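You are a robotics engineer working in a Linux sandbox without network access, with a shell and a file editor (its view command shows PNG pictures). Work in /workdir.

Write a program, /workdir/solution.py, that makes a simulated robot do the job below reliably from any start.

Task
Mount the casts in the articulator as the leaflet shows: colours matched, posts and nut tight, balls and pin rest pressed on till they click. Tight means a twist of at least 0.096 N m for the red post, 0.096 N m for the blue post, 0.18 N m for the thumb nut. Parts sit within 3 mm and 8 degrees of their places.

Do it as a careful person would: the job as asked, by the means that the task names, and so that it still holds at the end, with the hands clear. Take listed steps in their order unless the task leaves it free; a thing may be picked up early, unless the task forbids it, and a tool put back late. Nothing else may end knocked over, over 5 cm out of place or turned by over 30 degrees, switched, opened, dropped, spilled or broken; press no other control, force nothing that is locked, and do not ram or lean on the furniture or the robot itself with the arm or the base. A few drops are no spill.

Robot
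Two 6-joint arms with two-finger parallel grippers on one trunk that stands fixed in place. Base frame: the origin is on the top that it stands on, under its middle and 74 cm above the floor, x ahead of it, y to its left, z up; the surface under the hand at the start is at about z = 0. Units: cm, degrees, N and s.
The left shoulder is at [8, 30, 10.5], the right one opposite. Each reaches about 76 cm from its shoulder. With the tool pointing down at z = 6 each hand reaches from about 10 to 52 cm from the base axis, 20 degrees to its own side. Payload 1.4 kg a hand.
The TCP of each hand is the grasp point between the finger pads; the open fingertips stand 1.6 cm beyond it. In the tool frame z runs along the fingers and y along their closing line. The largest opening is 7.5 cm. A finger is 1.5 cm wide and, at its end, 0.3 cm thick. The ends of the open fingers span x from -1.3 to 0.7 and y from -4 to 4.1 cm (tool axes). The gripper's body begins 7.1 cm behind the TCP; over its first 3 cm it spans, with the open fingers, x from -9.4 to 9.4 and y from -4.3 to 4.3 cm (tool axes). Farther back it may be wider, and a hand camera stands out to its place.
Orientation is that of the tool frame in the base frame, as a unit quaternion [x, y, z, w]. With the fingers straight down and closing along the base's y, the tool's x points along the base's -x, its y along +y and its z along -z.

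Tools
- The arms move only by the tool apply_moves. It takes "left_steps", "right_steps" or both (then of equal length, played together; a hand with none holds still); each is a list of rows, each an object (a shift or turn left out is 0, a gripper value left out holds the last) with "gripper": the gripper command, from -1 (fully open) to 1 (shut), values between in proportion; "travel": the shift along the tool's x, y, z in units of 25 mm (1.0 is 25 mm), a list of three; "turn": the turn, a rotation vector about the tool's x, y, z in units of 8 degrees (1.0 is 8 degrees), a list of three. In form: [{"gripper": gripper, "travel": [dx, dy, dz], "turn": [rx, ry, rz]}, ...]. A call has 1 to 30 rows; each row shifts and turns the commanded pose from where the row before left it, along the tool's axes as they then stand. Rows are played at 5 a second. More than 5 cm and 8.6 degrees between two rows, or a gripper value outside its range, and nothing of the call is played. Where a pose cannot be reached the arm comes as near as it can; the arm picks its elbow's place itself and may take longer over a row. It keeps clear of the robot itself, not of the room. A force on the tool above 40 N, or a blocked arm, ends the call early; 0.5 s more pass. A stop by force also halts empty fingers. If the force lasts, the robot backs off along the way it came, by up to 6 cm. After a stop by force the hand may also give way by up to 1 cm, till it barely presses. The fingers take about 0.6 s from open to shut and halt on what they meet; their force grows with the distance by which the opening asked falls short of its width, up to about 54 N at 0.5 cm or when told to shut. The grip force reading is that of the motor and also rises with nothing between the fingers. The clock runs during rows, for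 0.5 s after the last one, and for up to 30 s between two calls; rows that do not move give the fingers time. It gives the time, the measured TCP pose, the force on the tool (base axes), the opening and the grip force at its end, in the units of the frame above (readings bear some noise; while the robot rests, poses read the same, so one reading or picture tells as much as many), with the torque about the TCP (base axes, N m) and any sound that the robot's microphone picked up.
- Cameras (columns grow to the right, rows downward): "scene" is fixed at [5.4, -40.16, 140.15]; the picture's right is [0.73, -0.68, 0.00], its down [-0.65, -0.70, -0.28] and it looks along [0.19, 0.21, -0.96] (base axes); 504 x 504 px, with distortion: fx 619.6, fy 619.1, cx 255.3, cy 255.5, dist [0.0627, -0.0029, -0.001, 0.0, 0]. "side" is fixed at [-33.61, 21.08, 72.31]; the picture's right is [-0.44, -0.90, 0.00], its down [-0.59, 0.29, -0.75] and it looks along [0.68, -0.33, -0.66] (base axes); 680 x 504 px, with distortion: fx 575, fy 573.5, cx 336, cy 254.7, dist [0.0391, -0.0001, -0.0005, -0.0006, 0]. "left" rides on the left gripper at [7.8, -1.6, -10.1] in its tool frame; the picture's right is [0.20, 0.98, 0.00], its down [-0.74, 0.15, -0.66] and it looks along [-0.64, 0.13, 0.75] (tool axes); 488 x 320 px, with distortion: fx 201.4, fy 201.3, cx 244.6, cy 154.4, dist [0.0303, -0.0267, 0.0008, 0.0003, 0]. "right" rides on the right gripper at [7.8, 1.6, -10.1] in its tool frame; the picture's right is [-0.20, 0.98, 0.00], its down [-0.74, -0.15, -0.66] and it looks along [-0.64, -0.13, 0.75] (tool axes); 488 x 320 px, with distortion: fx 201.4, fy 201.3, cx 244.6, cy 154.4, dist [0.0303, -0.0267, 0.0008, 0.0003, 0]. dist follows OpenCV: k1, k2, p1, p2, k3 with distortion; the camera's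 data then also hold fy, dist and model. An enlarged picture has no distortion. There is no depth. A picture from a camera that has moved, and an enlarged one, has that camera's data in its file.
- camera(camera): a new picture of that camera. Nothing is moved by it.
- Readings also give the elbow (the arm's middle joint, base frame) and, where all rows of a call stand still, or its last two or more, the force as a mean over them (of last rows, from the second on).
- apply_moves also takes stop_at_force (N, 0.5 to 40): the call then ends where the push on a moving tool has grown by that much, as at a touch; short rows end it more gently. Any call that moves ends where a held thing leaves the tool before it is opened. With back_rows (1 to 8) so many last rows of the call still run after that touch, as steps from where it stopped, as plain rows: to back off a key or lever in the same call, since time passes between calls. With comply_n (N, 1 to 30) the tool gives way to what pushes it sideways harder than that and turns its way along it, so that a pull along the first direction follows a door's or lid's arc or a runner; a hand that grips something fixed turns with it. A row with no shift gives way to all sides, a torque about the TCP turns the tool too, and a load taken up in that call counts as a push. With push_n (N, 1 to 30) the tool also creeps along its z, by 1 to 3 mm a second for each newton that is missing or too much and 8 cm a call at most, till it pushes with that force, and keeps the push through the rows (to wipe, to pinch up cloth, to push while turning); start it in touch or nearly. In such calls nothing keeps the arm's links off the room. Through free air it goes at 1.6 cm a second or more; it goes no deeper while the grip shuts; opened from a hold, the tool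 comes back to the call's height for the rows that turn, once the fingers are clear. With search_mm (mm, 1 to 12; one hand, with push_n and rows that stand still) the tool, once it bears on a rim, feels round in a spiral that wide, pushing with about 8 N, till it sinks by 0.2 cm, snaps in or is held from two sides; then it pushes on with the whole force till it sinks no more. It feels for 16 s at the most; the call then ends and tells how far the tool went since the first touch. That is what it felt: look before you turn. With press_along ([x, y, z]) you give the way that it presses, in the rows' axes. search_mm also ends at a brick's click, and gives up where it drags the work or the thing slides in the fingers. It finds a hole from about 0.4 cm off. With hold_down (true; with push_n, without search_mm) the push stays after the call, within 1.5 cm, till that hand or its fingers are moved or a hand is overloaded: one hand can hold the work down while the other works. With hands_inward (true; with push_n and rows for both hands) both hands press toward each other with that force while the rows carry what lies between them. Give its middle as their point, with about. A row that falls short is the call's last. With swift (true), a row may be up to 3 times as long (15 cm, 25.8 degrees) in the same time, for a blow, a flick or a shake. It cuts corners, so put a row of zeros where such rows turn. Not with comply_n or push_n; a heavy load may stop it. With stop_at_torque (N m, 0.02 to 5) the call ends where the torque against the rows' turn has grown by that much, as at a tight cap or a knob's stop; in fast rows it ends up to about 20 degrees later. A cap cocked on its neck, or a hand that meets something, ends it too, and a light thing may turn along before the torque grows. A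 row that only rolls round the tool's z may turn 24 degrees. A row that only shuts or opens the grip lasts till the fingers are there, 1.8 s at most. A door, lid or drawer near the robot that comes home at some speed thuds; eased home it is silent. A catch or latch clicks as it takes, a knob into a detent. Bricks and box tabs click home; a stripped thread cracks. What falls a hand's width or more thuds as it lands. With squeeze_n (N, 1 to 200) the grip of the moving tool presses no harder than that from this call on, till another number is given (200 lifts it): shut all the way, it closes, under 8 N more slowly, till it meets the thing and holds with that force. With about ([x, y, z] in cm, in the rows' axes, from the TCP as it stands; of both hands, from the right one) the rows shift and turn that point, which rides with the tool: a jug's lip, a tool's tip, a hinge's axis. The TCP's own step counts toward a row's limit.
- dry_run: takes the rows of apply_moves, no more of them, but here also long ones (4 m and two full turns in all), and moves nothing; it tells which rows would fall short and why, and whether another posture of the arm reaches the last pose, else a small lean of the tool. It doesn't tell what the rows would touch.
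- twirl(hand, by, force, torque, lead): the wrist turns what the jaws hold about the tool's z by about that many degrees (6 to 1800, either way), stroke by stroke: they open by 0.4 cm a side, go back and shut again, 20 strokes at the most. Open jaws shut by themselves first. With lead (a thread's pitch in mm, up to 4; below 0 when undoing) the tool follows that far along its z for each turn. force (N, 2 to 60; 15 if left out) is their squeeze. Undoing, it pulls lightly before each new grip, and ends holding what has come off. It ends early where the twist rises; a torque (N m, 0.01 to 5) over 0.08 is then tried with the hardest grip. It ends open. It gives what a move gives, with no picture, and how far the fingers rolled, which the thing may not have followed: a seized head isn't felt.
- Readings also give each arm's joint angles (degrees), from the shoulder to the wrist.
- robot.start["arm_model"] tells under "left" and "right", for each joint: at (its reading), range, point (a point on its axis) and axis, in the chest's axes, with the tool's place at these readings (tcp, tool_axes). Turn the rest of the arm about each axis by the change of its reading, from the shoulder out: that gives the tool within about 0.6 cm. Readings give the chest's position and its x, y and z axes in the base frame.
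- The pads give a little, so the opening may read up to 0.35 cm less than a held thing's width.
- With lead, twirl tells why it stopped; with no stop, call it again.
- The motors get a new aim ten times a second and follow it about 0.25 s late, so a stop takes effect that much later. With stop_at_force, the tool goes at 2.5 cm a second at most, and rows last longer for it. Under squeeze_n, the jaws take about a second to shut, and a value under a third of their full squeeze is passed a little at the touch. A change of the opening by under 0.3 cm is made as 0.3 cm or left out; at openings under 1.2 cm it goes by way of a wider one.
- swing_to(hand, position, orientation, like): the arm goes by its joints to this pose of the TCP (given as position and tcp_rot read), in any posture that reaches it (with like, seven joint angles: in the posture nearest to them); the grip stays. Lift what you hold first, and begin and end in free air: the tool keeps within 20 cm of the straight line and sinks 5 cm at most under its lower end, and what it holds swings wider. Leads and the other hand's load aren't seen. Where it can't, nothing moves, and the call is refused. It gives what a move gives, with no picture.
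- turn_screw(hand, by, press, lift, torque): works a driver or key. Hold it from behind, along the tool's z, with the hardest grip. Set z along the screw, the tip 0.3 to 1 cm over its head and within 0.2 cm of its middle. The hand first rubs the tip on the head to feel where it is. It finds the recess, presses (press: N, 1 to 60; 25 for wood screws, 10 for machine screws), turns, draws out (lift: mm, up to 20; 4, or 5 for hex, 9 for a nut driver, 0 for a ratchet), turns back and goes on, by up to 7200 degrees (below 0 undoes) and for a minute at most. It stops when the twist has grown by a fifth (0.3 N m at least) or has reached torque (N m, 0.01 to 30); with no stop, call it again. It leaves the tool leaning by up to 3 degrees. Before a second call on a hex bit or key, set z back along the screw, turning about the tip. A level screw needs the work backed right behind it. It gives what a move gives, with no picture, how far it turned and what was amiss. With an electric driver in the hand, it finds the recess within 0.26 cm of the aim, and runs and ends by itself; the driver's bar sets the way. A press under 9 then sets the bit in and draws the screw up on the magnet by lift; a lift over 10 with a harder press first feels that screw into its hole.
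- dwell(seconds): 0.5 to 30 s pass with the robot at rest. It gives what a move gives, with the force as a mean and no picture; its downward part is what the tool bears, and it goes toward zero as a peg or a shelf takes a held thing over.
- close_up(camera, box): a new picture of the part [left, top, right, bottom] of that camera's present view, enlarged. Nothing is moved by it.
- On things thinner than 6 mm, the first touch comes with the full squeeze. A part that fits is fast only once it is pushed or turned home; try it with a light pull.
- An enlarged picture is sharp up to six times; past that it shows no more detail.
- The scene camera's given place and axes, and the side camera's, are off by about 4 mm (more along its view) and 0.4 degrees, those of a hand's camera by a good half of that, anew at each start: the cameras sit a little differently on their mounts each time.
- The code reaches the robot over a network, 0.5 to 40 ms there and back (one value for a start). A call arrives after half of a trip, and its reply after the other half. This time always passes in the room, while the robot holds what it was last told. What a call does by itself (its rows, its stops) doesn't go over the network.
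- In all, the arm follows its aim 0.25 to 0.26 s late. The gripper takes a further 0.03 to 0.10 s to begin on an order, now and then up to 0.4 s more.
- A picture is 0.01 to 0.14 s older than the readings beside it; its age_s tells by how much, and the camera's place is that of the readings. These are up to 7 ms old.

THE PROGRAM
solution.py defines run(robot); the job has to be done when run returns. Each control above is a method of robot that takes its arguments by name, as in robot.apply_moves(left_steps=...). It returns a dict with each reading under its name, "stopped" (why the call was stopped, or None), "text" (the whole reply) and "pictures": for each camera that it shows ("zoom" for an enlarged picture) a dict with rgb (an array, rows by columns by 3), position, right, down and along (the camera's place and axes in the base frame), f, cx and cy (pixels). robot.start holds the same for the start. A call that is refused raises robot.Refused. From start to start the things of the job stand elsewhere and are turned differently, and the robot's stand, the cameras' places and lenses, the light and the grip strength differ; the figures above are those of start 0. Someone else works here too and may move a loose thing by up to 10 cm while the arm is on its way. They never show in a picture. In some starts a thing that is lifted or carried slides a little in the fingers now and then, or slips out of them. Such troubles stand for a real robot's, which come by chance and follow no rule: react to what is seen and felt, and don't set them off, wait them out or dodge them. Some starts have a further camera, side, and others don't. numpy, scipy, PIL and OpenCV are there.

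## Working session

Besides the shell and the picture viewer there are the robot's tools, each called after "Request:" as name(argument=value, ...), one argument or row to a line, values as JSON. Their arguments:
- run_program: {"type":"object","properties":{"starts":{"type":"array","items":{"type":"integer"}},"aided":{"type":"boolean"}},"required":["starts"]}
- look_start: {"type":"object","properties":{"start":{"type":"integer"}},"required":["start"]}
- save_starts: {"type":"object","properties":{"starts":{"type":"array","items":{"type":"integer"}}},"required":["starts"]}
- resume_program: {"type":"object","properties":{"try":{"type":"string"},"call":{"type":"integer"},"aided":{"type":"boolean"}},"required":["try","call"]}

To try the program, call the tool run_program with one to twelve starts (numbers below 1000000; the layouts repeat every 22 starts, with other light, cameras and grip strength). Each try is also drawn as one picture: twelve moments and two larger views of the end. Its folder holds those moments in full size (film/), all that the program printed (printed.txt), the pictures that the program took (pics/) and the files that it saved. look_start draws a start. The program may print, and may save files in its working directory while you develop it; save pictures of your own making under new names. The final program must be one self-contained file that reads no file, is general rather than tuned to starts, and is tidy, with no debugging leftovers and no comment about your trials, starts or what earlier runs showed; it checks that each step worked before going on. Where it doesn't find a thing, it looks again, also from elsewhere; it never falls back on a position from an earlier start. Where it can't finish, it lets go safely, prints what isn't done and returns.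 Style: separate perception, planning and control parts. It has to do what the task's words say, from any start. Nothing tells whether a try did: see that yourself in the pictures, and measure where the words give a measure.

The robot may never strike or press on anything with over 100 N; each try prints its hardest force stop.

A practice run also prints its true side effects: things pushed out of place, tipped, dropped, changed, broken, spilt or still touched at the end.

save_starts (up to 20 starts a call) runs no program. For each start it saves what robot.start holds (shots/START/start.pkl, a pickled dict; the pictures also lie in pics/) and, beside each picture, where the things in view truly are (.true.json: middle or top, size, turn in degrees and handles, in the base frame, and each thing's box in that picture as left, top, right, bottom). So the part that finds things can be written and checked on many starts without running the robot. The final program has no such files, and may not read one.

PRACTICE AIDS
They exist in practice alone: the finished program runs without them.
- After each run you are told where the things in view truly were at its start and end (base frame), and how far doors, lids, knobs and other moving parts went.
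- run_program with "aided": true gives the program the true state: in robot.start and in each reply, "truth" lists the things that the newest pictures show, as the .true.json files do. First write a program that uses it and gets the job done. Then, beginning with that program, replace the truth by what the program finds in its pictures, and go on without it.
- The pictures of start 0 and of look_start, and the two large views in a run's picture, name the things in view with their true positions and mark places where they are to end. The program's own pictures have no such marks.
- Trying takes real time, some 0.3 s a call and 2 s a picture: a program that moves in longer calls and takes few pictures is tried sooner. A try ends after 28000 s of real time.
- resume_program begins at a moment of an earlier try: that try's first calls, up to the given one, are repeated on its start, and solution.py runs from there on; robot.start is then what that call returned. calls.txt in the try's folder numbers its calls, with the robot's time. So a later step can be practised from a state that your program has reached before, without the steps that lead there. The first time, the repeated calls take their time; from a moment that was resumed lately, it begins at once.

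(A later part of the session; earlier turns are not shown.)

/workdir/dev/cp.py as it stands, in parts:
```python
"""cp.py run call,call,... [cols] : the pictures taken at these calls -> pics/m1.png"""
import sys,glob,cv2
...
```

```bash
cd /workdir && head -3 ends/051.txt | cut -c1-400; cat dev/ends.py; cat runs/066_*/printed.txt; ls runs/066_start275 runs/066_start275/film
```

```text
239 16.0 7.1 -73|22.2 9.0 8.8 107|16.6 7.3 2.3 -74|16.6 7.3 4.4 -76|17.0 7.4 6.3 -75|16.5 7.2 8.6 -74|16.5 7.2 11.7 -74|16.2 7.2 11.6 -74|10.1 5.4 8.5|20.5 14.3 5.9|20.5 14.3 10.6|23.8 3.8 5.9|23.8 3.8 10.6|10.1 5.3 2.1|16.5 7.2 12.8
240 33.6 9.1 -59|39.1 12.4 8.8 121|34.1 9.5 2.3 -60|34.1 9.5 4.4 -61|34.4 9.7 6.3 -61|34.0 9.6 8.6 -60|34.0 9.6 11.7 -60|33.7 9.4 11.6 -60|28.2 6.1 8.5|36.2 17.2 5.9|36.2 17.2 10.6|41.9 7.7 5.9|41.9 7.7 10.6|28.3 5.9 2.1|34.0 9.6 12.8
241 36.8 7.0 20|34.5 13.1 8.8 -160|36.5 7.6 2.3 18|36.5 7.6 4.4 17|36.4 8.1 6.3 18|36.5 7.7 8.6 18|36.5 7.7 11.7 18|36.6 7.2 11.6 19|38.7 1.2 8.5|29.4 11.2 5.9|29.4 11.2 10.6|39.7 14.9 5.9|39.7 14.9 10.6|38.8 1.2 2.1|36.5 7.7 12.8
"""ends.py FILE: offsets of the true end poses from the seats, in the base's frame (base: x y yaw | parts: x y z [yaw])"""
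import sys,glob,numpy as np
G={'__name__':'builtins'}; exec(open('/workdir/solution_051.py').read(),G)
S,SEATS=G['SHAPES'],G['SEATS']
names=['beam','green plate','lower cast','wax bite','upper cast','orange plate','upper arm','incisal pin','red post','red ball','blue post','blue ball','pin rest','thumb nut']
Zs=dict(zip(names,[8.8,2.3,4.4,6.3,8.6,11.7,11.6,8.5,5.9,10.6,5.9,10.6,2.1,12.8]))
for line in open(sys.argv[1]):
    f=[np.array(p.split(),float) for p in line.split('|')]; s,x,y,yaw=f[0]
    a=np.radians(yaw); R=np.array([[np.cos(a),-np.sin(a)],[np.sin(a),np.cos(a)]]); o=np.array([x,y])-R@S['base'].centre[:2]
    out=[]
    for n,p in zip(names,f[1:]):
        d=R.T@(p[:2]-o)-SEATS[n][:2,3]-S[n].centre[:2]; m=180 if n=='beam' else 360
        out.append((np.hypot(np.hypot(*d),p[2]-Zs[n]),abs((p[3]-yaw+m/2)%m-m/2) if len(p)>3 else 0,n))
    w=max(out); t=max(out,key=lambda r:r[1])
    print(int(s),'worst offset %.1f mm (%s), worst turn %.0f deg (%s)'%(10*w[0],w[2],t[1],t[2]),'OK' if w[0]<.3 and t[1]<8 else 'CHECK')
runs/066_start275:
calls.txt
film
film.png
pics
printed.txt
solution.py

runs/066_start275/film:
00_0s.png
01_38s.png
02_78s.png
03_116s.png
04_174s.png
05_251s.png
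06_407s.png
07_559s.png
08_731s.png
09_853s.png
10_1001s.png
11_1118s.png
```

View /workdir/runs/066_start275/film.png

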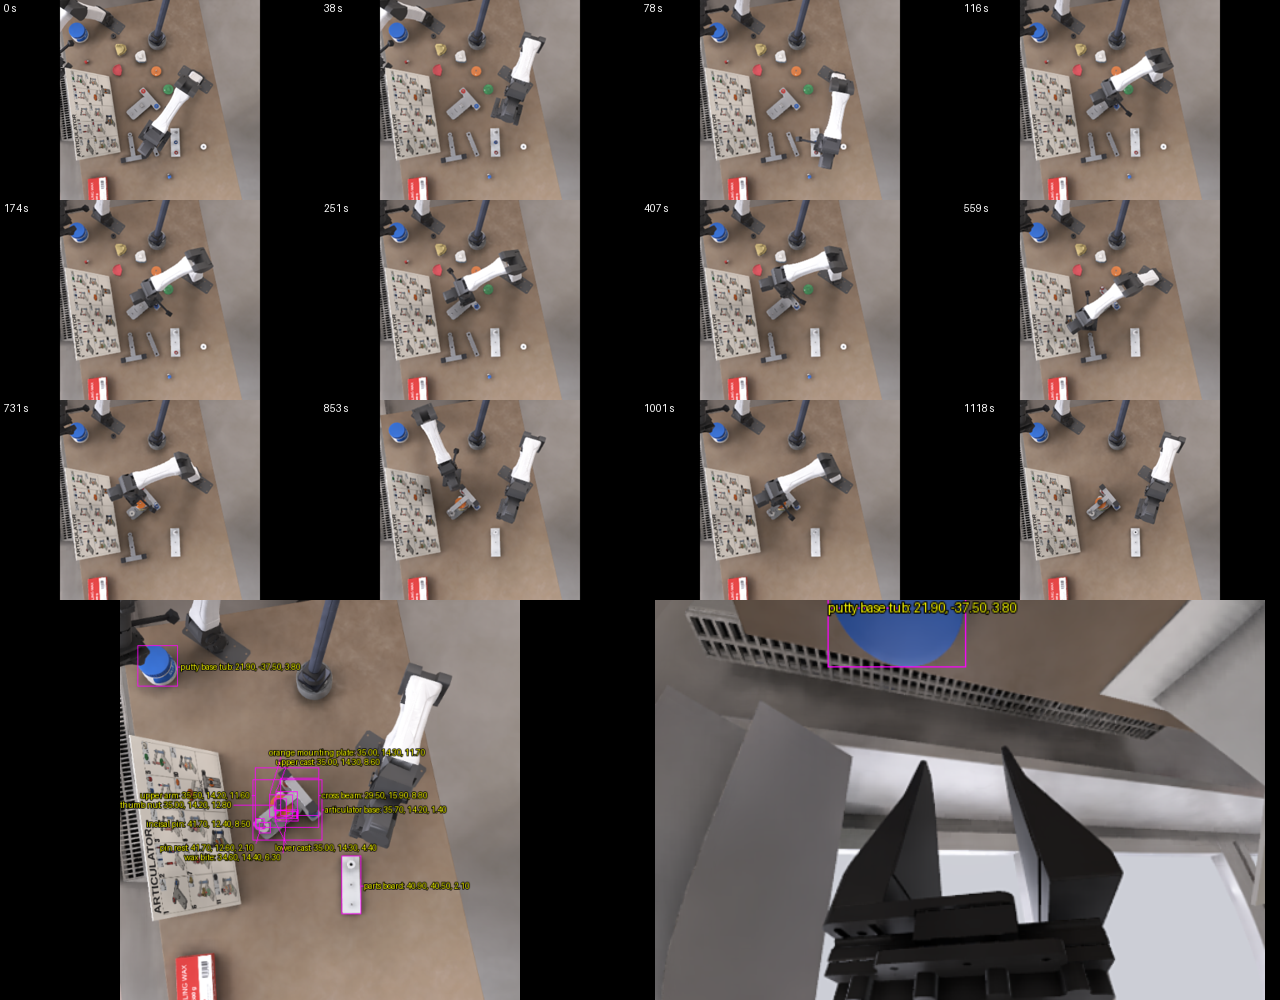

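```bash
cd /workdir && cat > ends/066.txt <<'E'
272 34.6 8.6 111|28.5 6.3 8.8 111|34.0 8.4 2.3 109|34.0 8.4 4.4 108|33.6 8.2 6.3 109|34.0 8.4 8.6 112|34.1 8.4 11.7 112|34.4 8.5 11.6 110|40.3 10.8 8.5|30.6 1.2 5.9|30.5 1.2 10.6|26.6 11.5 5.9|26.6 11.5 10.6|40.3 10.9 2.1|34.1 8.4 12.8
273 23.9 24.8 153|21.0 19.1 8.8 153|23.7 24.2 2.3 152|23.7 24.2 4.4 151|23.4 23.8 6.3 154|23.6 24.3 8.6 155|23.6 24.3 11.7 155|23.8 24.6 11.6 153|26.9 30.3 8.5|26.0 16.6 5.9|26.0 16.6 10.6|16.1 21.5 5.9|16.1 21.5 10.6|26.7 30.3 2.1|23.6 24.3 12.8
274 36.3 11.1 145|32.6 5.8 8.8 145|35.9 10.5 2.3 143|35.9 10.5 4.4 142|35.7 10.2 6.3 142|35.9 10.6 8.6 144|36.0 10.6 11.7 144|36.2 10.9 11.6 144|40.0 16.0 8.5|37.1 2.6 5.9|37.1 2.6 10.6|28.1 9.0 5.9|28.1 9.0 10.6|39.8 16.1 2.1|36.0 10.6 12.8
275 35.7 14.2 75|29.5 15.9 8.8 75|35.1 14.3 2.3 75|35.0 14.3 4.4 75|34.6 14.4 6.3 76|35.0 14.3 8.6 76|35.0 14.3 11.7 77|35.5 14.2 11.6 74|41.7 12.4 8.5|28.1 10.5 5.9|28.1 10.5 10.6|30.9 21.2 5.9|30.9 21.2 10.6|41.7 12.6 2.1|35.0 14.2 12.8
276 30.5 7.8 -96|36.9 7.1 8.8 -96|31.1 7.7 2.3 -97|31.1 7.7 4.4 -98|31.6 7.7 6.3 -98|31.1 7.7 8.6 -96|31.1 7.8 11.7 -95|30.7 7.8 11.6 -97|24.4 8.5 8.5|37.5 12.6 5.9|37.5 12.6 10.6|36.3 1.6 5.9|36.3 1.6 10.6|24.4 8.4 2.1|31.1 7.8 12.8
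277 37.9 17.6 -94|44.3 17.1 8.8 -94|38.6 17.5 2.3 -96|38.6 17.5 4.4 -97|39.0 17.4 6.3 -97|38.6 17.4 8.6 -94|38.5 17.4 11.7 -94|38.2 17.5 11.6 -95|31.7 18.1 8.5|44.7 22.6 5.9|44.7 22.6 10.6|43.9 11.6 5.9|43.9 11.6 10.6|31.8 18.0 2.1|38.5 17.4 12.8
278 29.4 17.3 -141|33.4 12.3 8.8 39|29.8 16.8 2.3 -143|29.8 16.8 4.4 -143|30.1 16.4 6.3 -140|29.8 16.8 8.6 -139|29.8 16.8 11.7 -138|29.6 17.2 11.6 -142|25.6 22.1 8.5|37.7 15.7 5.9|37.7 15.7 10.6|29.1 8.9 5.9|29.1 8.9 10.6|25.5 22.1 2.1|29.8 16.8 12.8
279 36.1 14.3 122|30.7 10.9 8.8 122|35.6 14.0 2.3 120|35.6 13.9 4.4 120|35.2 13.7 6.3 123|35.5 14.0 8.6 124|35.5 14.0 11.7 125|35.9 14.2 11.6 121|41.4 17.5 8.5|33.5 6.2 5.9|33.5 6.2 10.6|27.8 15.6 5.9|27.8 15.6 10.6|41.4 17.6 2.1|35.5 14.0 12.8
281 32.6 17.6 -79|38.9 18.9 8.8 101|33.2 17.7 2.3 -80|33.2 17.7 4.4 -81|33.6 17.8 6.3 -80|33.2 17.7 8.6 -78|33.2 17.7 11.7 -78|32.9 17.6 11.6 -79|26.5 16.4 8.5|37.8 24.3 5.9|37.8 24.3 10.6|40.0 13.5 5.9|40.0 13.5 10.6|26.6 16.4 2.1|33.2 17.7 12.8
283 16.0 7.1 -72|22.2 9.1 8.8 108|16.6 7.3 2.3 -74|16.6 7.3 4.4 -75|17.0 7.5 6.3 -75|16.5 7.4 8.6 -75|16.5 7.4 11.7 -75|16.2 7.3 11.6 -73|10.1 5.3 8.5|20.5 14.3 5.9|20.5 14.3 10.6|23.8 3.8 5.9|23.8 3.8 10.6|10.1 5.3 2.1|16.5 7.4 12.8
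284 33.5 9.1 -59|39.0 12.5 8.8 122|34.0 9.4 2.3 -60|34.0 9.5 4.4 -61|34.3 9.7 6.3 -61|33.9 9.5 8.6 -60|33.9 9.5 11.7 -60|33.6 9.4 11.6 -60|28.2 6.0 8.5|36.1 17.1 5.9|36.1 17.1 10.6|41.8 7.7 5.9|41.8 7.7 10.6|28.2 5.9 2.1|33.9 9.5 12.8
285 36.7 7.0 21|34.5 13.1 8.8 -159|36.5 7.6 2.3 19|36.5 7.6 4.4 18|36.4 8.0 6.3 18|36.6 7.6 8.6 20|36.7 7.6 11.7 20|36.7 7.2 11.6 21|38.9 1.2 8.5|29.3 11.1 5.9|29.3 11.1 10.6|39.6 15.0 5.9|39.6 15.0 10.6|38.9 1.3 2.1|36.7 7.5 12.8
E
echo "(275 red ball row is assumed, not reported)"; python3 dev/ends.py ends/066.txt; head -3 runs/066_start275/calls.txt | cut -c1-300; for d in runs/066_*; do echo $d $(grep -ci "click\|snap" $d/calls.txt) $(grep -ci "thud\|crack" $d/calls.txt) $(grep -c "left the tool" $d/calls.txt); done; ls runs/066_start275/pics | tail -30 | tr '\n' ' '
```

```text
(275 red ball row is assumed, not reported)
272 worst offset 1.1 mm (orange plate), worst turn 3 deg (lower cast) OK
273 worst offset 2.1 mm (incisal pin), worst turn 2 deg (lower cast) OK
274 worst offset 2.2 mm (incisal pin), worst turn 3 deg (lower cast) OK
275 worst offset 2.2 mm (incisal pin), worst turn 2 deg (orange plate) OK
276 worst offset 1.0 mm (wax bite), worst turn 2 deg (lower cast) OK
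277 worst offset 1.7 mm (upper cast), worst turn 3 deg (lower cast) OK
278 worst offset 1.4 mm (wax bite), worst turn 3 deg (orange plate) OK
279 worst offset 1.0 mm (incisal pin), worst turn 3 deg (orange plate) OK
281 worst offset 1.1 mm (red post), worst turn 2 deg (lower cast) OK
283 worst offset 1.5 mm (orange plate), worst turn 3 deg (lower cast) OK
284 worst offset 2.1 mm (upper arm), worst turn 2 deg (lower cast) OK
285 worst offset 2.6 mm (thumb nut), worst turn 3 deg (lower cast) OK
1 0.1 s close_up
2 5.3 s close_up
3 9.3 s close_up
runs/066_start272 0 0 0
runs/066_start273 0 0 0
runs/066_start274 0 0 0
runs/066_start275 0 0 0
runs/066_start276 0 0 0
runs/066_start277 0 0 0
runs/066_start278 0 0 0
runs/066_start279 0 0 0
runs/066_start281 0 0 0
runs/066_start283 0 0 0
runs/066_start284 0 0 0
runs/066_start285 0 0 0
872_zoom.json 872_zoom.png 875_zoom.json 875_zoom.png 880_zoom.json 880_zoom.png 882_zoom.json 882_zoom.png 888_zoom.json 888_zoom.png 895_zoom.json 895_zoom.png 898_zoom.json 898_zoom.png 899_zoom.json 899_zoom.png 900_zoom.json 900_zoom.png 902_zoom.json 902_zoom.png 903_zoom.json 903_zoom.png 905_zoom.json 905_zoom.png 906_zoom.json 906_zoom.png 909_zoom.json 909_zoom.png 910_zoom.json 910_zoom.png 
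```

```bash
cd /workdir && python3 - <<'E'
import cv2,numpy as np,glob,os
fs=sorted(glob.glob('runs/066_start275/pics/*_zoom.png'),key=lambda f:int(os.path.basename(f).split('_')[0]))
n=len(fs); pick=[fs[int(n*k)] for k in (0.86,0.88,0.9,0.92,0.94,0.96,0.98,0.995)]
ims=[]
for f in pick:
    im=cv2.imread(f); s=400/max(im.shape[:2]); im=cv2.resize(im,None,fx=s,fy=s)
    c=np.zeros((400,400,3),np.uint8); c[:im.shape[0],:im.shape[1]]=im[:400,:400]; cv2.putText(c,os.path.basename(f)[:4],(5,20),0,.7,(255,0,255),2); ims.append(c)
cv2.imwrite('pics/m1.png',np.vstack([np.hstack(ims[:4]),np.hstack(ims[4:])]))
E
```

```text
(no output)
```

View /workdir/pics/m1.png

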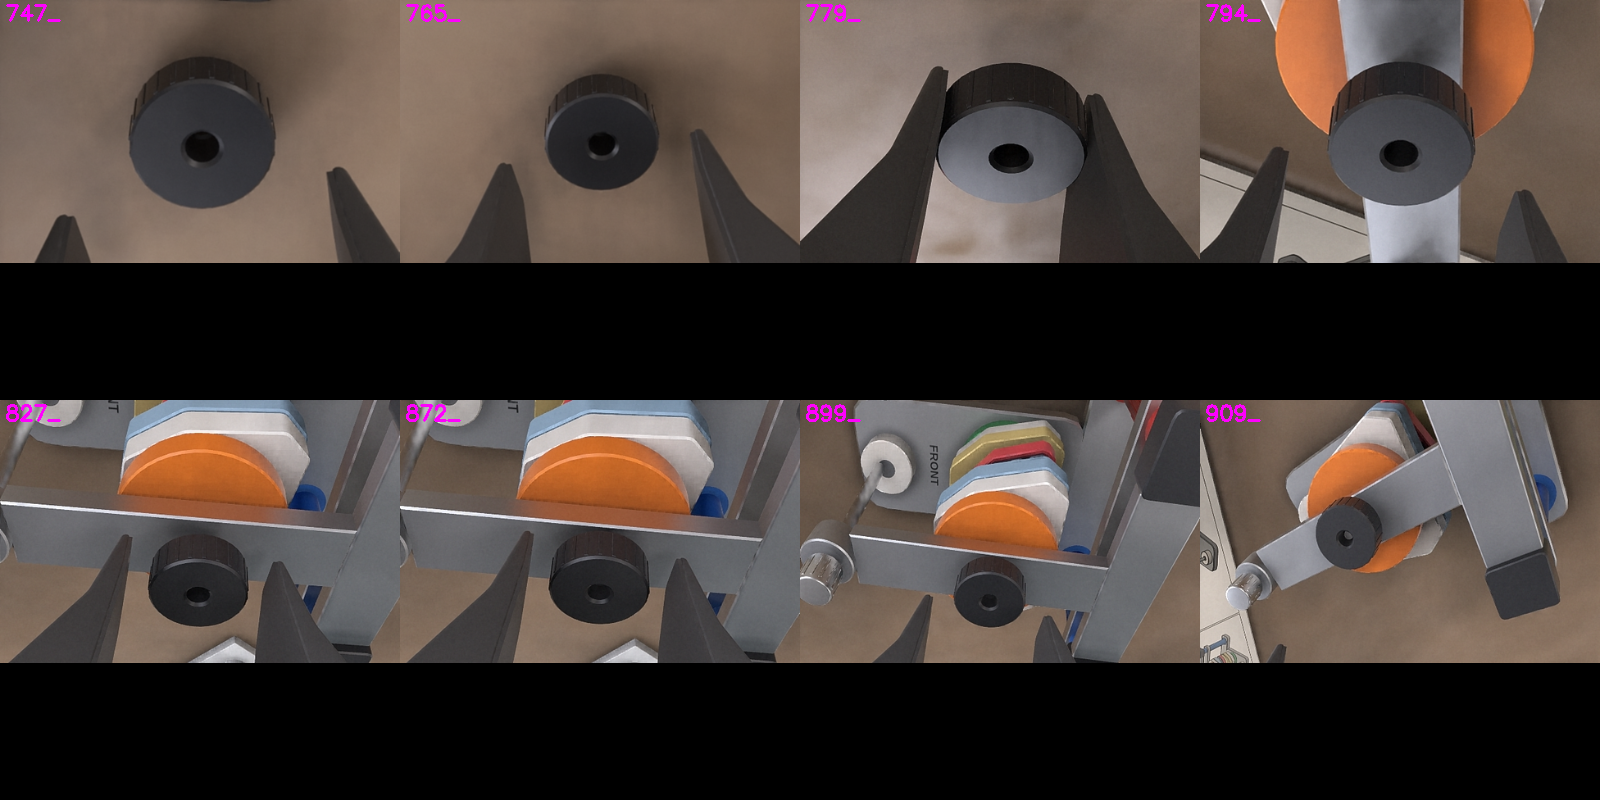

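```bash
cd /workdir && python3 - <<'E'
import cv2,numpy as np,glob,os
fs=sorted(glob.glob('runs/066_start275/pics/*_zoom.png'),key=lambda f:int(os.path.basename(f).split('_')[0]))
n=len(fs); pick=[fs[int(n*k)] for k in np.linspace(0.68,0.8,12)]
ims=[]
for f in pick:
    im=cv2.imread(f); s=400/max(im.shape[:2]); im=cv2.resize(im,None,fx=s,fy=s)
    c=np.zeros((270,400,3),np.uint8); im=im[:270,:400]; c[:im.shape[0],:im.shape[1]]=im; cv2.putText(c,os.path.basename(f)[:4],(5,20),0,.7,(255,0,255),2); ims.append(c)
cv2.imwrite('pics/m1.png',np.vstack([np.hstack(ims[k:k+4]) for k in (0,4,8)]))
E
```

```text
(no output)
```

View /workdir/pics/m1.png

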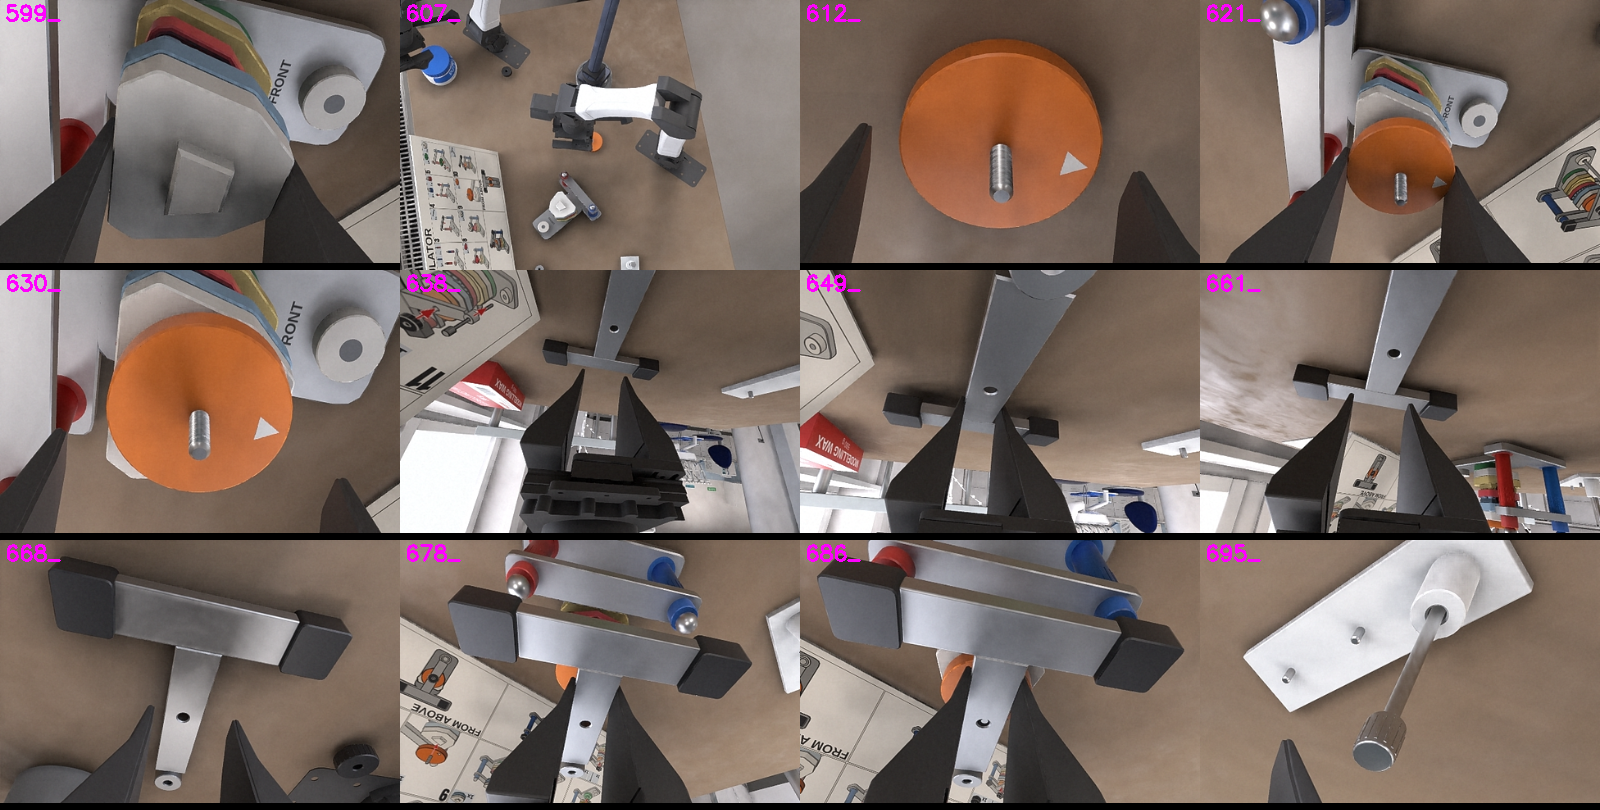

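```bash
cd /workdir && cp -r src src_066 && cmp solution.py solution_066.py
```

```text
(no output)
```

Request:
run_program(
  starts=[286,287,288,289,290,291,292,293,302,304,308,311],
)

```text
start 286: the program ran to its end; ended at 1221 s after 904 calls; force stops 0; side effects: none; picture: runs/067_start286/film.png
truly, at the start (base frame, cm): articulator base middle [28.4, -14.0, 1.4], turned 133.0 degrees; cross beam middle [20.0, 4.5, 0.5], turned -37.0 degrees; green mounting plate middle [32.3, -31.3, 0.8], turned 88.0 degrees; lower cast middle [43.5, -34.8, 1.9], turned -36.0 degrees; wax bite middle [54.3, -37.9, 0.5], turned 23.0 degrees; upper cast middle [40.5, -20.6, 2.2], turned -38.0 degrees; orange mounting plate middle [50.8, -27.2, 1.5], turned -53.0 degrees; upper arm middle [25.6, 13.9, 0.8], turned 46.0 degrees; incisal pin middle [14.9, -0.8, 7.0], turned -42.0 degrees; red post middle [7.3, 6.1, 5.2], turned -42.0 degrees; red hinge ball middle [36.5, -2.9, 0.9], turned -45.0 degrees; blue post middle [11.2, 2.6, 5.2], turned -42.0 degrees; blue hinge ball middle [12.9, 23.7, 0.9], turned 106.0 degrees; pin rest middle [-3.0, -16.5, 0.6], turned -21.0 degrees; thumb nut middle [65.7, -39.3, 0.8], turned 62.0 degrees; wax box middle [26.2, 43.1, 2.0], turned -50.0 degrees
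truly, at the end (base frame, cm): articulator base middle [28.4, -14.0, 1.4], turned 133.0 degrees; cross beam middle [23.6, -18.4, 8.8], turned -47.0 degrees; green mounting plate middle [27.9, -14.5, 2.3], turned 133.0 degrees; lower cast middle [27.9, -14.5, 4.4], turned 133.0 degrees; wax bite middle [27.6, -14.8, 6.3], turned 134.0 degrees; upper cast middle [27.9, -14.6, 8.6], turned 135.0 degrees; orange mounting plate middle [27.9, -14.5, 11.7], turned 135.0 degrees; upper arm middle [28.2, -14.2, 11.6], turned 132.0 degrees; incisal pin middle [32.9, -9.9, 8.5], turned -86.0 degrees; red post middle [27.3, -22.5, 5.9], turned 31.0 degrees; red hinge ball middle [27.3, -22.5, 10.6], turned -103.0 degrees; blue post middle [19.9, -14.4, 5.9], turned -73.0 degrees; blue hinge ball middle [19.9, -14.4, 10.6], turned 150.0 degrees; pin rest middle [32.9, -9.9, 2.1], turned -5.0 degrees; thumb nut middle [27.9, -14.5, 12.8], turned 130.0 degrees; wax box middle [26.2, 43.1, 2.0], turned -50.0 degrees

start 287: the program ran to its end; ended at 1186 s after 927 calls; force stops 0; side effects: none; picture: runs/067_start287/film.png
truly, at the start (base frame, cm): articulator base middle [32.7, -0.8, 1.4], turned 96.0 degrees; cross beam middle [28.2, 21.1, 0.5], turned -78.0 degrees; green mounting plate middle [17.2, -18.0, 0.8], turned -128.0 degrees; lower cast middle [38.6, -48.4, 1.9], turned 138.0 degrees; wax bite middle [50.6, -42.9, 0.5], turned 151.0 degrees; upper cast middle [44.1, -28.0, 2.2], turned -92.0 degrees; orange mounting plate middle [33.4, -38.1, 1.5], turned -140.0 degrees; upper arm middle [46.5, 21.9, 0.8], turned -41.0 degrees; incisal pin middle [15.8, 11.7, 7.0], turned -108.0 degrees; red post middle [19.1, 21.5, 5.2],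 turned -108.0 degrees; red hinge ball middle [36.5, -22.6, 0.9], turned -3.0 degrees; blue post middle [17.4, 16.5, 5.2], turned -108.0 degrees; blue hinge ball middle [22.1, 42.6, 0.9], turned 128.0 degrees; pin rest middle [45.5, 7.5, 0.6], turned -103.0 degrees; thumb nut middle [41.1, -20.3, 0.8], turned -77.0 degrees; leaflet middle [58.4, -11.0, 13.3], turned -90.0 degrees
truly, at the end (base frame, cm): articulator base middle [32.7, -0.8, 1.4], turned 95.0 degrees; cross beam middle [26.2, -1.4, 8.8], turned -84.0 degrees; green mounting plate middle [32.0, -0.9, 2.3], turned 94.0 degrees; lower cast middle [32.0, -0.9, 4.4], turned 94.0 degrees; wax bite middle [31.5, -0.9, 6.3], turned 95.0 degrees; upper cast middle [32.0, -0.8, 8.6], turned 97.0 degrees; orange mounting plate middle [32.0, -0.8, 11.7], turned 97.0 degrees; upper arm middle [32.4, -0.8, 11.6], turned 94.0 degrees; incisal pin middle [38.7, -0.3, 8.5], turned -48.0 degrees; red post middle [26.7, -6.9, 5.9], turned 116.0 degrees; red hinge ball middle [26.7, -6.9, 10.6], turned -76.0 degrees; blue post middle [25.7, 4.1, 5.9], turned 177.0 degrees; blue hinge ball middle [25.7, 4.1, 10.6], turned 90.0 degrees; pin rest middle [38.8, -0.2, 2.1], turned -134.0 degrees; thumb nut middle [32.0, -0.8, 12.8], turned -131.0 degrees; parts board middle [17.4, 16.5, 2.1], turned -108.0 degrees

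start 288: the simulator could not run this start; take another

start 289: the program ran to its end; ended at 1199 s after 1019 calls; force stops 0; side effects: none; picture: runs/067_start289/film.png
truly, at the start (base frame, cm): articulator base middle [38.9, 11.2, 1.4], turned -14.0 degrees; cross beam middle [55.3, 30.4, 0.5], turned -143.0 degrees; green mounting plate middle [17.9, 24.9, 0.8], turned -98.0 degrees; lower cast middle [14.7, 6.2, 1.9], turned -94.0 degrees; wax bite middle [20.6, -28.4, 0.5], turned 93.0 degrees; upper cast middle [32.7, 31.6, 2.2], turned -152.0 degrees; orange mounting plate middle [15.9, -11.3, 1.5], turned -68.0 degrees; upper arm middle [61.2, 19.3, 0.8], turned -37.0 degrees; incisal pin middle [45.0, 32.1, 7.0], turned -118.0 degrees; red post middle [49.9, 41.1, 5.2], turned -118.0 degrees; red hinge ball middle [22.4, -15.7, 0.9], turned 162.0 degrees; blue post middle [47.5, 36.5, 5.2], turned -118.0 degrees; blue hinge ball middle [67.1, 37.0, 0.9], turned -137.0 degrees; pin rest middle [68.9, 44.3, 0.6], turned 141.0 degrees; thumb nut middle [21.4, -4.5, 0.8], turned -120.0 degrees; putty base tub middle [25.5, -41.0, 3.8], turned -125.0 degrees
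truly, at the end (base frame, cm): articulator base middle [38.9, 11.2, 1.4], turned -13.0 degrees; cross beam middle [40.4, 17.5, 8.8], turned 167.0 degrees; green mounting plate middle [39.1, 11.9, 2.3], turned -15.0 degrees; lower cast middle [39.0, 11.9, 4.4], turned -16.0 degrees; wax bite middle [39.1, 12.3, 6.3], turned -15.0 degrees; upper cast middle [39.1, 11.9, 8.6], turned -14.0 degrees; orange mounting plate middle [39.1, 11.9, 11.7], turned -14.0 degrees; upper arm middle [38.9, 11.5, 11.6], turned -14.0 degrees; incisal pin middle [37.4, 5.2, 8.5], turned -177.0 degrees; red post middle [35.0, 18.8, 5.9], turned -148.0 degrees; red hinge ball middle [35.0, 18.8, 10.6], turned -150.0 degrees; blue post middle [45.7, 16.2, 5.9], turned -148.0 degrees; blue hinge ball middle [45.7, 16.2, 10.6], turned -136.0 degrees; pin rest middle [37.5, 5.2, 2.1], turned 156.0 degrees; thumb nut middle [39.1, 11.9, 12.8], turned -179.0 degrees; putty base tub middle [25.5, -41.0, 3.8], turned -125.0 degrees

start 290: the program ran to its end; ended at 1330 s after 1137 calls; force stops 0; side effects: none; picture: runs/067_start290/film.png
truly, at the start (base frame, cm): articulator base middle [26.9, 25.1, 1.4], turned 176.0 degrees; cross beam middle [52.4, 31.1, 0.5], turned -120.0 degrees; green mounting plate middle [18.0, 10.0, 0.8], turned 153.0 degrees; lower cast middle [5.8, 11.2, 1.9], turned -161.0 degrees; wax bite middle [3.0, -10.0, 0.5], turned -120.0 degrees; upper cast middle [17.1, -4.3, 2.2], turned 130.0 degrees; orange mounting plate middle [34.4, 8.4, 1.5], turned 125.0 degrees; upper arm middle [61.5, 22.7, 0.8], turned 135.0 degrees; incisal pin middle [42.7, 38.3, 7.0], turned -146.0 degrees; red post middle [51.2, 44.0, 5.2], turned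 -146.0 degrees; red hinge ball middle [27.7, -1.9, 0.9], turned -95.0 degrees; blue post middle [46.9, 41.1, 5.2], turned -146.0 degrees; blue hinge ball middle [66.2, 48.3, 0.9], turned 67.0 degrees; pin rest middle [43.4, 49.9, 0.6], turned -141.0 degrees; thumb nut middle [24.0, -10.5, 0.8], turned 17.0 degrees; putty base tub middle [21.9, -37.5, 3.8], turned -125.0 degrees
truly, at the end (base frame, cm): articulator base middle [26.9, 25.1, 1.4], turned 176.0 degrees; cross beam middle [26.4, 18.6, 8.8], turned 176.0 degrees; green mounting plate middle [26.9, 24.4, 2.3], turned 175.0 degrees; lower cast middle [26.9, 24.4, 4.4], turned 175.0 degrees; wax bite middle [26.8, 23.9, 6.3], turned 174.0 degrees; upper cast middle [26.9, 24.4, 8.6], turned 174.0 degrees; orange mounting plate middle [26.9, 24.4, 11.7], turned 174.0 degrees; upper arm middle [26.9, 24.8, 11.6], turned 175.0 degrees; incisal pin middle [27.5, 31.1, 8.5], turned -175.0 degrees; red post middle [31.9, 18.2, 5.9], turned 93.0 degrees; red hinge ball middle [31.9, 18.2, 10.6], turned -134.0 degrees; blue post middle [20.9, 19.0, 5.9], turned 51.0 degrees; blue hinge ball middle [20.9, 19.0, 10.6], turned -61.0 degrees; pin rest middle [27.3, 31.2, 2.1], turned -67.0 degrees; thumb nut middle [26.9, 24.4, 12.8], turned 66.0 degrees; putty base tub middle [21.9, -37.5, 3.8], turned -125.0 degrees

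start 291: the program ran to its end; ended at 1173 s after 898 calls; force stops 0; side effects: none; picture: runs/067_start291/film.png
truly, at the start (base frame, cm): articulator base middle [24.0, 13.1, 1.4], turned -169.0 degrees; cross beam middle [46.6, 25.9, 0.5], turned -120.0 degrees; green mounting plate middle [11.3, 0.9, 0.8], turned -116.0 degrees; lower cast middle [8.1, -8.5, 1.9], turned -129.0 degrees; wax bite middle [22.2, -31.8, 0.5], turned -152.0 degrees; upper cast middle [17.9, -14.5, 2.2], turned -108.0 degrees; orange mounting plate middle [27.6, -7.9, 1.5], turned -69.0 degrees; upper arm middle [67.0, 22.7, 0.8], turned -166.0 degrees; incisal pin middle [34.2, 24.5, 7.0], turned -124.0 degrees; red post middle [40.0, 33.0, 5.2], turned -124.0 degrees; red hinge ball middle [0.6, -15.1, 0.9], turned -180.0 degrees; blue post middle [37.1, 28.6, 5.2], turned -124.0 degrees; blue hinge ball middle [28.0, 30.5, 0.9], turned -111.0 degrees; pin rest middle [36.5, 43.1, 0.6], turned 10.0 degrees; thumb nut middle [41.2, 4.2, 0.8], turned 50.0 degrees; parts board middle [37.1, 28.6, 2.1], turned -124.0 degrees
truly, at the end (base frame, cm): articulator base middle [23.9, 13.1, 1.4], turned -170.0 degrees; cross beam middle [25.1, 6.7, 8.8], turned -170.0 degrees; green mounting plate middle [24.1, 12.4, 2.3], turned -171.0 degrees; lower cast middle [24.1, 12.4, 4.4], turned -173.0 degrees; wax bite middle [24.1, 12.0, 6.3], turned -172.0 degrees; upper cast middle [24.0, 12.4, 8.6], turned -169.0 degrees; orange mounting plate middle [24.0, 12.4, 11.7], turned -169.0 degrees; upper arm middle [24.0, 12.8, 11.6], turned -171.0 degrees; incisal pin middle [22.9, 19.2, 8.5], turned 177.0 degrees; red post middle [30.5, 7.7, 5.9], turned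 -169.0 degrees; red hinge ball middle [30.5, 7.7, 10.6], turned -148.0 degrees; blue post middle [19.7, 5.8, 5.9], turned -169.0 degrees; blue hinge ball middle [19.7, 5.8, 10.6], turned 166.0 degrees; pin rest middle [22.8, 19.1, 2.1], turned -50.0 degrees; thumb nut middle [24.0, 12.4, 12.8], turned 23.0 degrees; putty base tub middle [18.4, -48.1, 3.8], turned -125.0 degrees

start 292: the program ran to its end; ended at 1208 s after 936 calls; force stops 0; side effects: none; picture: runs/067_start292/film.png
truly, at the start (base frame, cm): articulator base middle [34.2, 21.6, 1.4], turned -139.0 degrees; cross beam middle [47.7, 32.8, 0.5], turned -128.0 degrees; green mounting plate middle [23.6, 34.1, 0.8], turned 101.0 degrees; lower cast middle [15.2, 15.4, 1.9], turned -138.0 degrees; wax bite middle [12.0, -13.6, 0.5], turned -119.0 degrees; upper cast middle [24.0, 12.3, 2.2], turned 69.0 degrees; orange mounting plate middle [23.7, -8.2, 1.5], turned 23.0 degrees; upper arm middle [61.2, 46.0, 0.8], turned -60.0 degrees; incisal pin middle [39.9, 34.3, 7.0], turned -135.0 degrees; red post middle [47.2, 41.5, 5.2], turned -135.0 degrees; red hinge ball middle [37.7, 7.1, 0.9], turned -96.0 degrees; blue post middle [43.5, 37.8, 5.2], turned -135.0 degrees; blue hinge ball middle [47.7, 18.0, 0.9], turned 66.0 degrees; pin rest middle [28.9, 45.7, 0.6], turned -169.0 degrees; thumb nut middle [12.2, -2.7, 0.8], turned -90.0 degrees; putty base tub middle [21.9, -37.5, 3.8], turned -125.0 degrees
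truly, at the end (base frame, cm): articulator base middle [34.2, 21.6, 1.4], turned -140.0 degrees; cross beam middle [38.4, 16.7, 8.8], turned 40.0 degrees; green mounting plate middle [34.7, 21.2, 2.3], turned -141.0 degrees; lower cast middle [34.7, 21.2, 4.4], turned -143.0 degrees; wax bite middle [35.0, 20.8, 6.3], turned -143.0 degrees; upper cast middle [34.6, 21.2, 8.6], turned -140.0 degrees; orange mounting plate middle [34.6, 21.2, 11.7], turned -140.0 degrees; upper arm middle [34.4, 21.5, 11.6], turned -140.0 degrees; incisal pin middle [30.3, 26.3, 8.5], turned -133.0 degrees; red post middle [42.6, 20.3, 5.9], turned -165.0 degrees; red hinge ball middle [42.6, 20.3, 10.6], turned -179.0 degrees; blue post middle [34.2, 13.2, 5.9], turned 76.0 degrees; blue hinge ball middle [34.2, 13.2, 10.6], turned -151.0 degrees; pin rest middle [30.2, 26.3, 2.1], turned 147.0 degrees; thumb nut middle [34.6, 21.2, 12.8], turned -94.0 degrees; putty base tub middle [21.9, -37.5, 3.8], turned -125.0 degrees

start 293: the program ran to its end; ended at 1171 s after 899 calls; force stops 0; side effects: none; picture: runs/067_start293/film.png
truly, at the start (base frame, cm): articulator base middle [31.0, -11.0, 1.4], turned 39.0 degrees; cross beam middle [18.4, 6.2, 0.5], turned -32.0 degrees; green mounting plate middle [25.5, -32.3, 0.8], turned 122.0 degrees; lower cast middle [47.1, -35.7, 1.9], turned -58.0 degrees; wax bite middle [64.7, -36.6, 0.5], turned -109.0 degrees; upper cast middle [46.9, -14.7, 2.2], turned -121.0 degrees; orange mounting plate middle [40.7, -22.2, 1.5], turned -95.0 degrees; upper arm middle [26.8, 13.5, 0.8], turned 45.0 degrees; incisal pin middle [13.9, 0.7, 7.0], turned -44.0 degrees; red post middle [6.6, 7.8, 5.2],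 turned -44.0 degrees; red hinge ball middle [53.4, -18.4, 0.9], turned -156.0 degrees; blue post middle [10.3, 4.2, 5.2], turned -44.0 degrees; blue hinge ball middle [35.0, 4.5, 0.9], turned -11.0 degrees; pin rest middle [19.7, 26.6, 0.6], turned 57.0 degrees; thumb nut middle [60.4, -21.8, 0.8], turned 27.0 degrees; wax box middle [26.2, 43.1, 2.0], turned -50.0 degrees
truly, at the end (base frame, cm): articulator base middle [30.9, -11.0, 1.4], turned 40.0 degrees; cross beam middle [26.8, -6.0, 8.8], turned -140.0 degrees; green mounting plate middle [30.5, -10.5, 2.3], turned 38.0 degrees; lower cast middle [30.5, -10.5, 4.4], turned 36.0 degrees; wax bite middle [30.2, -10.2, 6.3], turned 37.0 degrees; upper cast middle [30.5, -10.6, 8.6], turned 38.0 degrees; orange mounting plate middle [30.6, -10.6, 11.7], turned 38.0 degrees; upper arm middle [30.8, -10.8, 11.6], turned 39.0 degrees; incisal pin middle [34.8, -15.8, 8.5], turned -87.0 degrees; red post middle [22.5, -9.5, 5.9], turned -58.0 degrees; red hinge ball middle [22.5, -9.5, 10.6], turned -166.0 degrees; blue post middle [31.0, -2.5, 5.9], turned 31.0 degrees; blue hinge ball middle [31.0, -2.5, 10.6], turned 60.0 degrees; pin rest middle [34.8, -15.7, 2.1], turned 27.0 degrees; thumb nut middle [30.6, -10.6, 12.8], turned 82.0 degrees; wax box middle [26.2, 43.1, 2.0], turned -50.0 degrees

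start 302: the program ran to its end; ended at 1421 s after 1066 calls; force stops 0; side effects: none; picture: runs/067_start302/film.png
truly, at the start (base frame, cm): articulator base middle [19.6, -3.1, 1.4], turned 102.0 degrees; cross beam middle [31.6, 15.5, 0.5], turned -85.0 degrees; green mounting plate middle [21.0, -18.6, 0.8], turned 132.0 degrees; lower cast middle [20.6, -29.6, 1.9], turned -117.0 degrees; wax bite middle [29.7, -41.5, 0.5], turned 132.0 degrees; upper cast middle [40.8, -10.6, 2.2], turned -45.0 degrees; orange mounting plate middle [41.9, -21.2, 1.5], turned 17.0 degrees; upper arm middle [44.2, 20.0, 0.8], turned -110.0 degrees; incisal pin middle [23.9, 11.1, 7.0], turned -99.0 degrees; red post middle [25.6, 21.3, 5.2], turned -99.0 degrees; red hinge ball middle [33.8, -31.8, 0.9], turned 81.0 degrees; blue post middle [24.8, 16.1, 5.2], turned -99.0 degrees; blue hinge ball middle [39.2, 6.5, 0.9], turned -116.0 degrees; pin rest middle [36.3, 42.5, 0.6], turned -133.0 degrees; thumb nut middle [40.2, -44.1, 0.8], turned -70.0 degrees; parts board middle [24.8, 16.1, 2.1], turned -99.0 degrees
truly, at the end (base frame, cm): articulator base middle [19.6, -3.1, 1.4], turned 102.0 degrees; cross beam middle [13.3, -4.4, 8.8], turned -78.0 degrees; green mounting plate middle [18.9, -3.3, 2.3], turned 101.0 degrees; lower cast middle [18.9, -3.3, 4.4], turned 99.0 degrees; wax bite middle [18.5, -3.4, 6.3], turned 99.0 degrees; upper cast middle [19.0, -3.4, 8.6], turned 98.0 degrees; orange mounting plate middle [19.0, -3.4, 11.7], turned 97.0 degrees; upper arm middle [19.3, -3.3, 11.6], turned 101.0 degrees; incisal pin middle [25.7, -1.9, 8.5], turned -114.0 degrees; red post middle [14.4, -9.8, 5.9], turned -70.0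 degrees; red hinge ball middle [14.4, -9.8, 10.6], turned -60.0 degrees; blue hinge ball middle [12.1, 1.0, 10.6], turned 105.0 degrees; pin rest middle [25.6, -1.9, 2.1], turned -148.0 degrees; thumb nut middle [19.0, -3.4, 12.8], turned -80.0 degrees; parts board middle [24.9, 16.0, 2.1], turned -99.0 degrees; leaflet middle [58.1, -12.4, 13.3], turned -91.0 degrees

start 304: the program ran to its end; ended at 1343 s after 1136 calls; force stops 0; side effects: none; picture: runs/067_start304/film.png
truly, at the start (base frame, cm): articulator base middle [20.9, -22.9, 1.4], turned 142.0 degrees; cross beam middle [16.6, 7.4, 0.5], turned -51.0 degrees; green mounting plate middle [40.6, -16.6, 0.8], turned 3.0 degrees; lower cast middle [53.1, -16.1, 1.9], turned 135.0 degrees; wax bite middle [44.7, -32.2, 0.5], turned 169.0 degrees; upper cast middle [63.9, -33.8, 2.2], turned -77.0 degrees; orange mounting plate middle [35.0, -3.2, 1.5], turned -125.0 degrees; upper arm middle [23.8, 16.9, 0.8], turned 55.0 degrees; incisal pin middle [18.6, -5.0, 7.0], turned -49.0 degrees; red post middle [11.9, 2.7, 5.2], turned -49.0 degrees; red hinge ball middle [28.2, -33.1, 0.9], turned 177.0 degrees; blue post middle [15.3, -1.2, 5.2], turned -49.0 degrees; blue hinge ball middle [14.3, -9.6, 0.9], turned 168.0 degrees; pin rest middle [15.7, 29.1, 0.6], turned -148.0 degrees; thumb nut middle [30.7, -14.9, 0.8], turned 146.0 degrees; wax box middle [26.2, 43.1, 2.0], turned -50.0 degrees
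truly, at the end (base frame, cm): articulator base middle [23.6, -23.0, 1.4], turned 123.0 degrees; cross beam middle [18.2, -26.5, 8.8], turned 123.0 degrees; green mounting plate middle [23.0, -23.4, 2.3], turned 123.0 degrees; lower cast middle [23.1, -23.4, 4.4], turned 123.0 degrees; wax bite middle [22.8, -23.7, 6.3], turned 123.0 degrees; upper cast middle [23.1, -23.5, 8.6], turned 124.0 degrees; orange mounting plate middle [23.2, -23.5, 11.7], turned 125.0 degrees; upper arm middle [23.4, -23.2, 11.6], turned 123.0 degrees; incisal pin middle [28.8, -19.7, 8.5], turned -92.0 degrees; red post middle [21.2, -31.2, 5.9], turned -151.0 degrees; red hinge ball middle [21.2, -31.2, 10.6], turned -121.0 degrees; blue post middle [15.2, -22.0, 5.9], turned -77.0 degrees; blue hinge ball middle [15.2, -22.0, 10.6], turned 104.0 degrees; pin rest middle [28.7, -19.6, 2.1], turned -148.0 degrees; thumb nut middle [23.2, -23.5, 12.8], turned 112.0 degrees; wax box middle [26.2, 43.1, 2.0], turned -50.0 degrees

start 308: the program ran to its end; ended at 1109 s after 870 calls; force stops 0; side effects: none; picture: runs/067_start308/film.png
truly, at the start (base frame, cm): articulator base middle [28.4, -14.0, 1.4], turned 133.0 degrees; cross beam middle [20.0, 4.5, 0.5], turned -37.0 degrees; green mounting plate middle [32.3, -31.3, 0.8], turned 88.0 degrees; lower cast middle [43.5, -34.8, 1.9], turned -36.0 degrees; wax bite middle [54.3, -37.9, 0.5], turned 23.0 degrees; upper cast middle [40.5, -20.6, 2.2], turned -38.0 degrees; orange mounting plate middle [50.8, -27.2, 1.5], turned -53.0 degrees; upper arm middle [25.6, 13.9, 0.8], turned 46.0 degrees; incisal pin middle [14.9, -0.8, 7.0], turned -42.0 degrees; red post middle [7.3, 6.1, 5.2], turned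 -42.0 degrees; red hinge ball middle [36.5, -2.9, 0.9], turned -45.0 degrees; blue post middle [11.2, 2.6, 5.2], turned -42.0 degrees; blue hinge ball middle [12.9, 23.7, 0.9], turned 106.0 degrees; pin rest middle [-3.0, -16.5, 0.6], turned -21.0 degrees; thumb nut middle [65.7, -39.3, 0.8], turned 62.0 degrees; wax box middle [26.2, 43.1, 2.0], turned -50.0 degrees
truly, at the end (base frame, cm): articulator base middle [28.3, -14.0, 1.4], turned 133.0 degrees; cross beam middle [23.6, -18.4, 8.8], turned -47.0 degrees; green mounting plate middle [27.9, -14.5, 2.3], turned 131.0 degrees; lower cast middle [27.9, -14.5, 4.4], turned 130.0 degrees; wax bite middle [27.6, -14.8, 6.3], turned 130.0 degrees; upper cast middle [27.9, -14.6, 8.6], turned 130.0 degrees; orange mounting plate middle [27.9, -14.6, 11.7], turned 131.0 degrees; upper arm middle [28.2, -14.3, 11.6], turned 132.0 degrees; incisal pin middle [33.0, -9.9, 8.5], turned -71.0 degrees; red post middle [27.3, -22.4, 5.9], turned -12.0 degrees; red hinge ball middle [27.3, -22.4, 10.6], turned -104.0 degrees; blue post middle [19.9, -14.4, 5.9], turned -72.0 degrees; blue hinge ball middle [19.9, -14.4, 10.6], turned 89.0 degrees; pin rest middle [32.9, -9.9, 2.1], turned -5.0 degrees; thumb nut middle [27.9, -14.6, 12.8], turned 127.0 degrees; wax box middle [26.2, 43.1, 2.0], turned -50.0 degrees

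start 311: the program ran to its end; ended at 1179 s after 967 calls; force stops 0; side effects: none; picture: runs/067_start311/film.png
truly, at the start (base frame, cm): articulator base middle [38.9, 11.2, 1.4], turned -14.0 degrees; cross beam middle [55.3, 30.4, 0.5], turned -143.0 degrees; green mounting plate middle [17.9, 24.9, 0.8], turned -98.0 degrees; lower cast middle [14.7, 6.2, 1.9], turned -94.0 degrees; wax bite middle [20.6, -28.4, 0.5], turned 93.0 degrees; upper cast middle [32.7, 31.6, 2.2], turned -152.0 degrees; orange mounting plate middle [15.9, -11.3, 1.5], turned -68.0 degrees; upper arm middle [61.2, 19.3, 0.8], turned -37.0 degrees; incisal pin middle [45.0, 32.1, 7.0], turned -118.0 degrees; red post middle [49.9, 41.1, 5.2], turned -118.0 degrees; red hinge ball middle [22.4, -15.7, 0.9], turned 162.0 degrees; blue post middle [47.5, 36.5, 5.2], turned -118.0 degrees; blue hinge ball middle [67.1, 37.0, 0.9], turned -137.0 degrees; pin rest middle [68.9, 44.3, 0.6], turned 141.0 degrees; thumb nut middle [21.4, -4.5, 0.8], turned -120.0 degrees; putty base tub middle [25.5, -41.0, 3.8], turned -125.0 degrees
truly, at the end (base frame, cm): articulator base middle [38.9, 11.3, 1.4], turned -13.0 degrees; cross beam middle [40.3, 17.5, 8.8], turned 167.0 degrees; green mounting plate middle [39.0, 11.9, 2.3], turned -14.0 degrees; lower cast middle [39.0, 11.9, 4.4], turned -16.0 degrees; wax bite middle [39.1, 12.4, 6.3], turned -15.0 degrees; upper cast middle [39.0, 12.0, 8.6], turned -14.0 degrees; orange mounting plate middle [39.0, 12.0, 11.7], turned -14.0 degrees; upper arm middle [38.9, 11.6, 11.6], turned -13.0 degrees; incisal pin middle [37.5, 5.3, 8.5], turned -178.0 degrees; red post middle [34.9, 18.8, 5.9], turned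 -148.0 degrees; red hinge ball middle [34.9, 18.8, 10.6], turned -150.0 degrees; blue post middle [45.7, 16.3, 5.9], turned -147.0 degrees; blue hinge ball middle [45.7, 16.3, 10.6], turned -134.0 degrees; pin rest middle [37.5, 5.3, 2.1], turned 156.0 degrees; thumb nut middle [39.0, 12.0, 12.8], turned -172.0 degrees; putty base tub middle [25.5, -41.0, 3.8], turned -125.0 degrees
```

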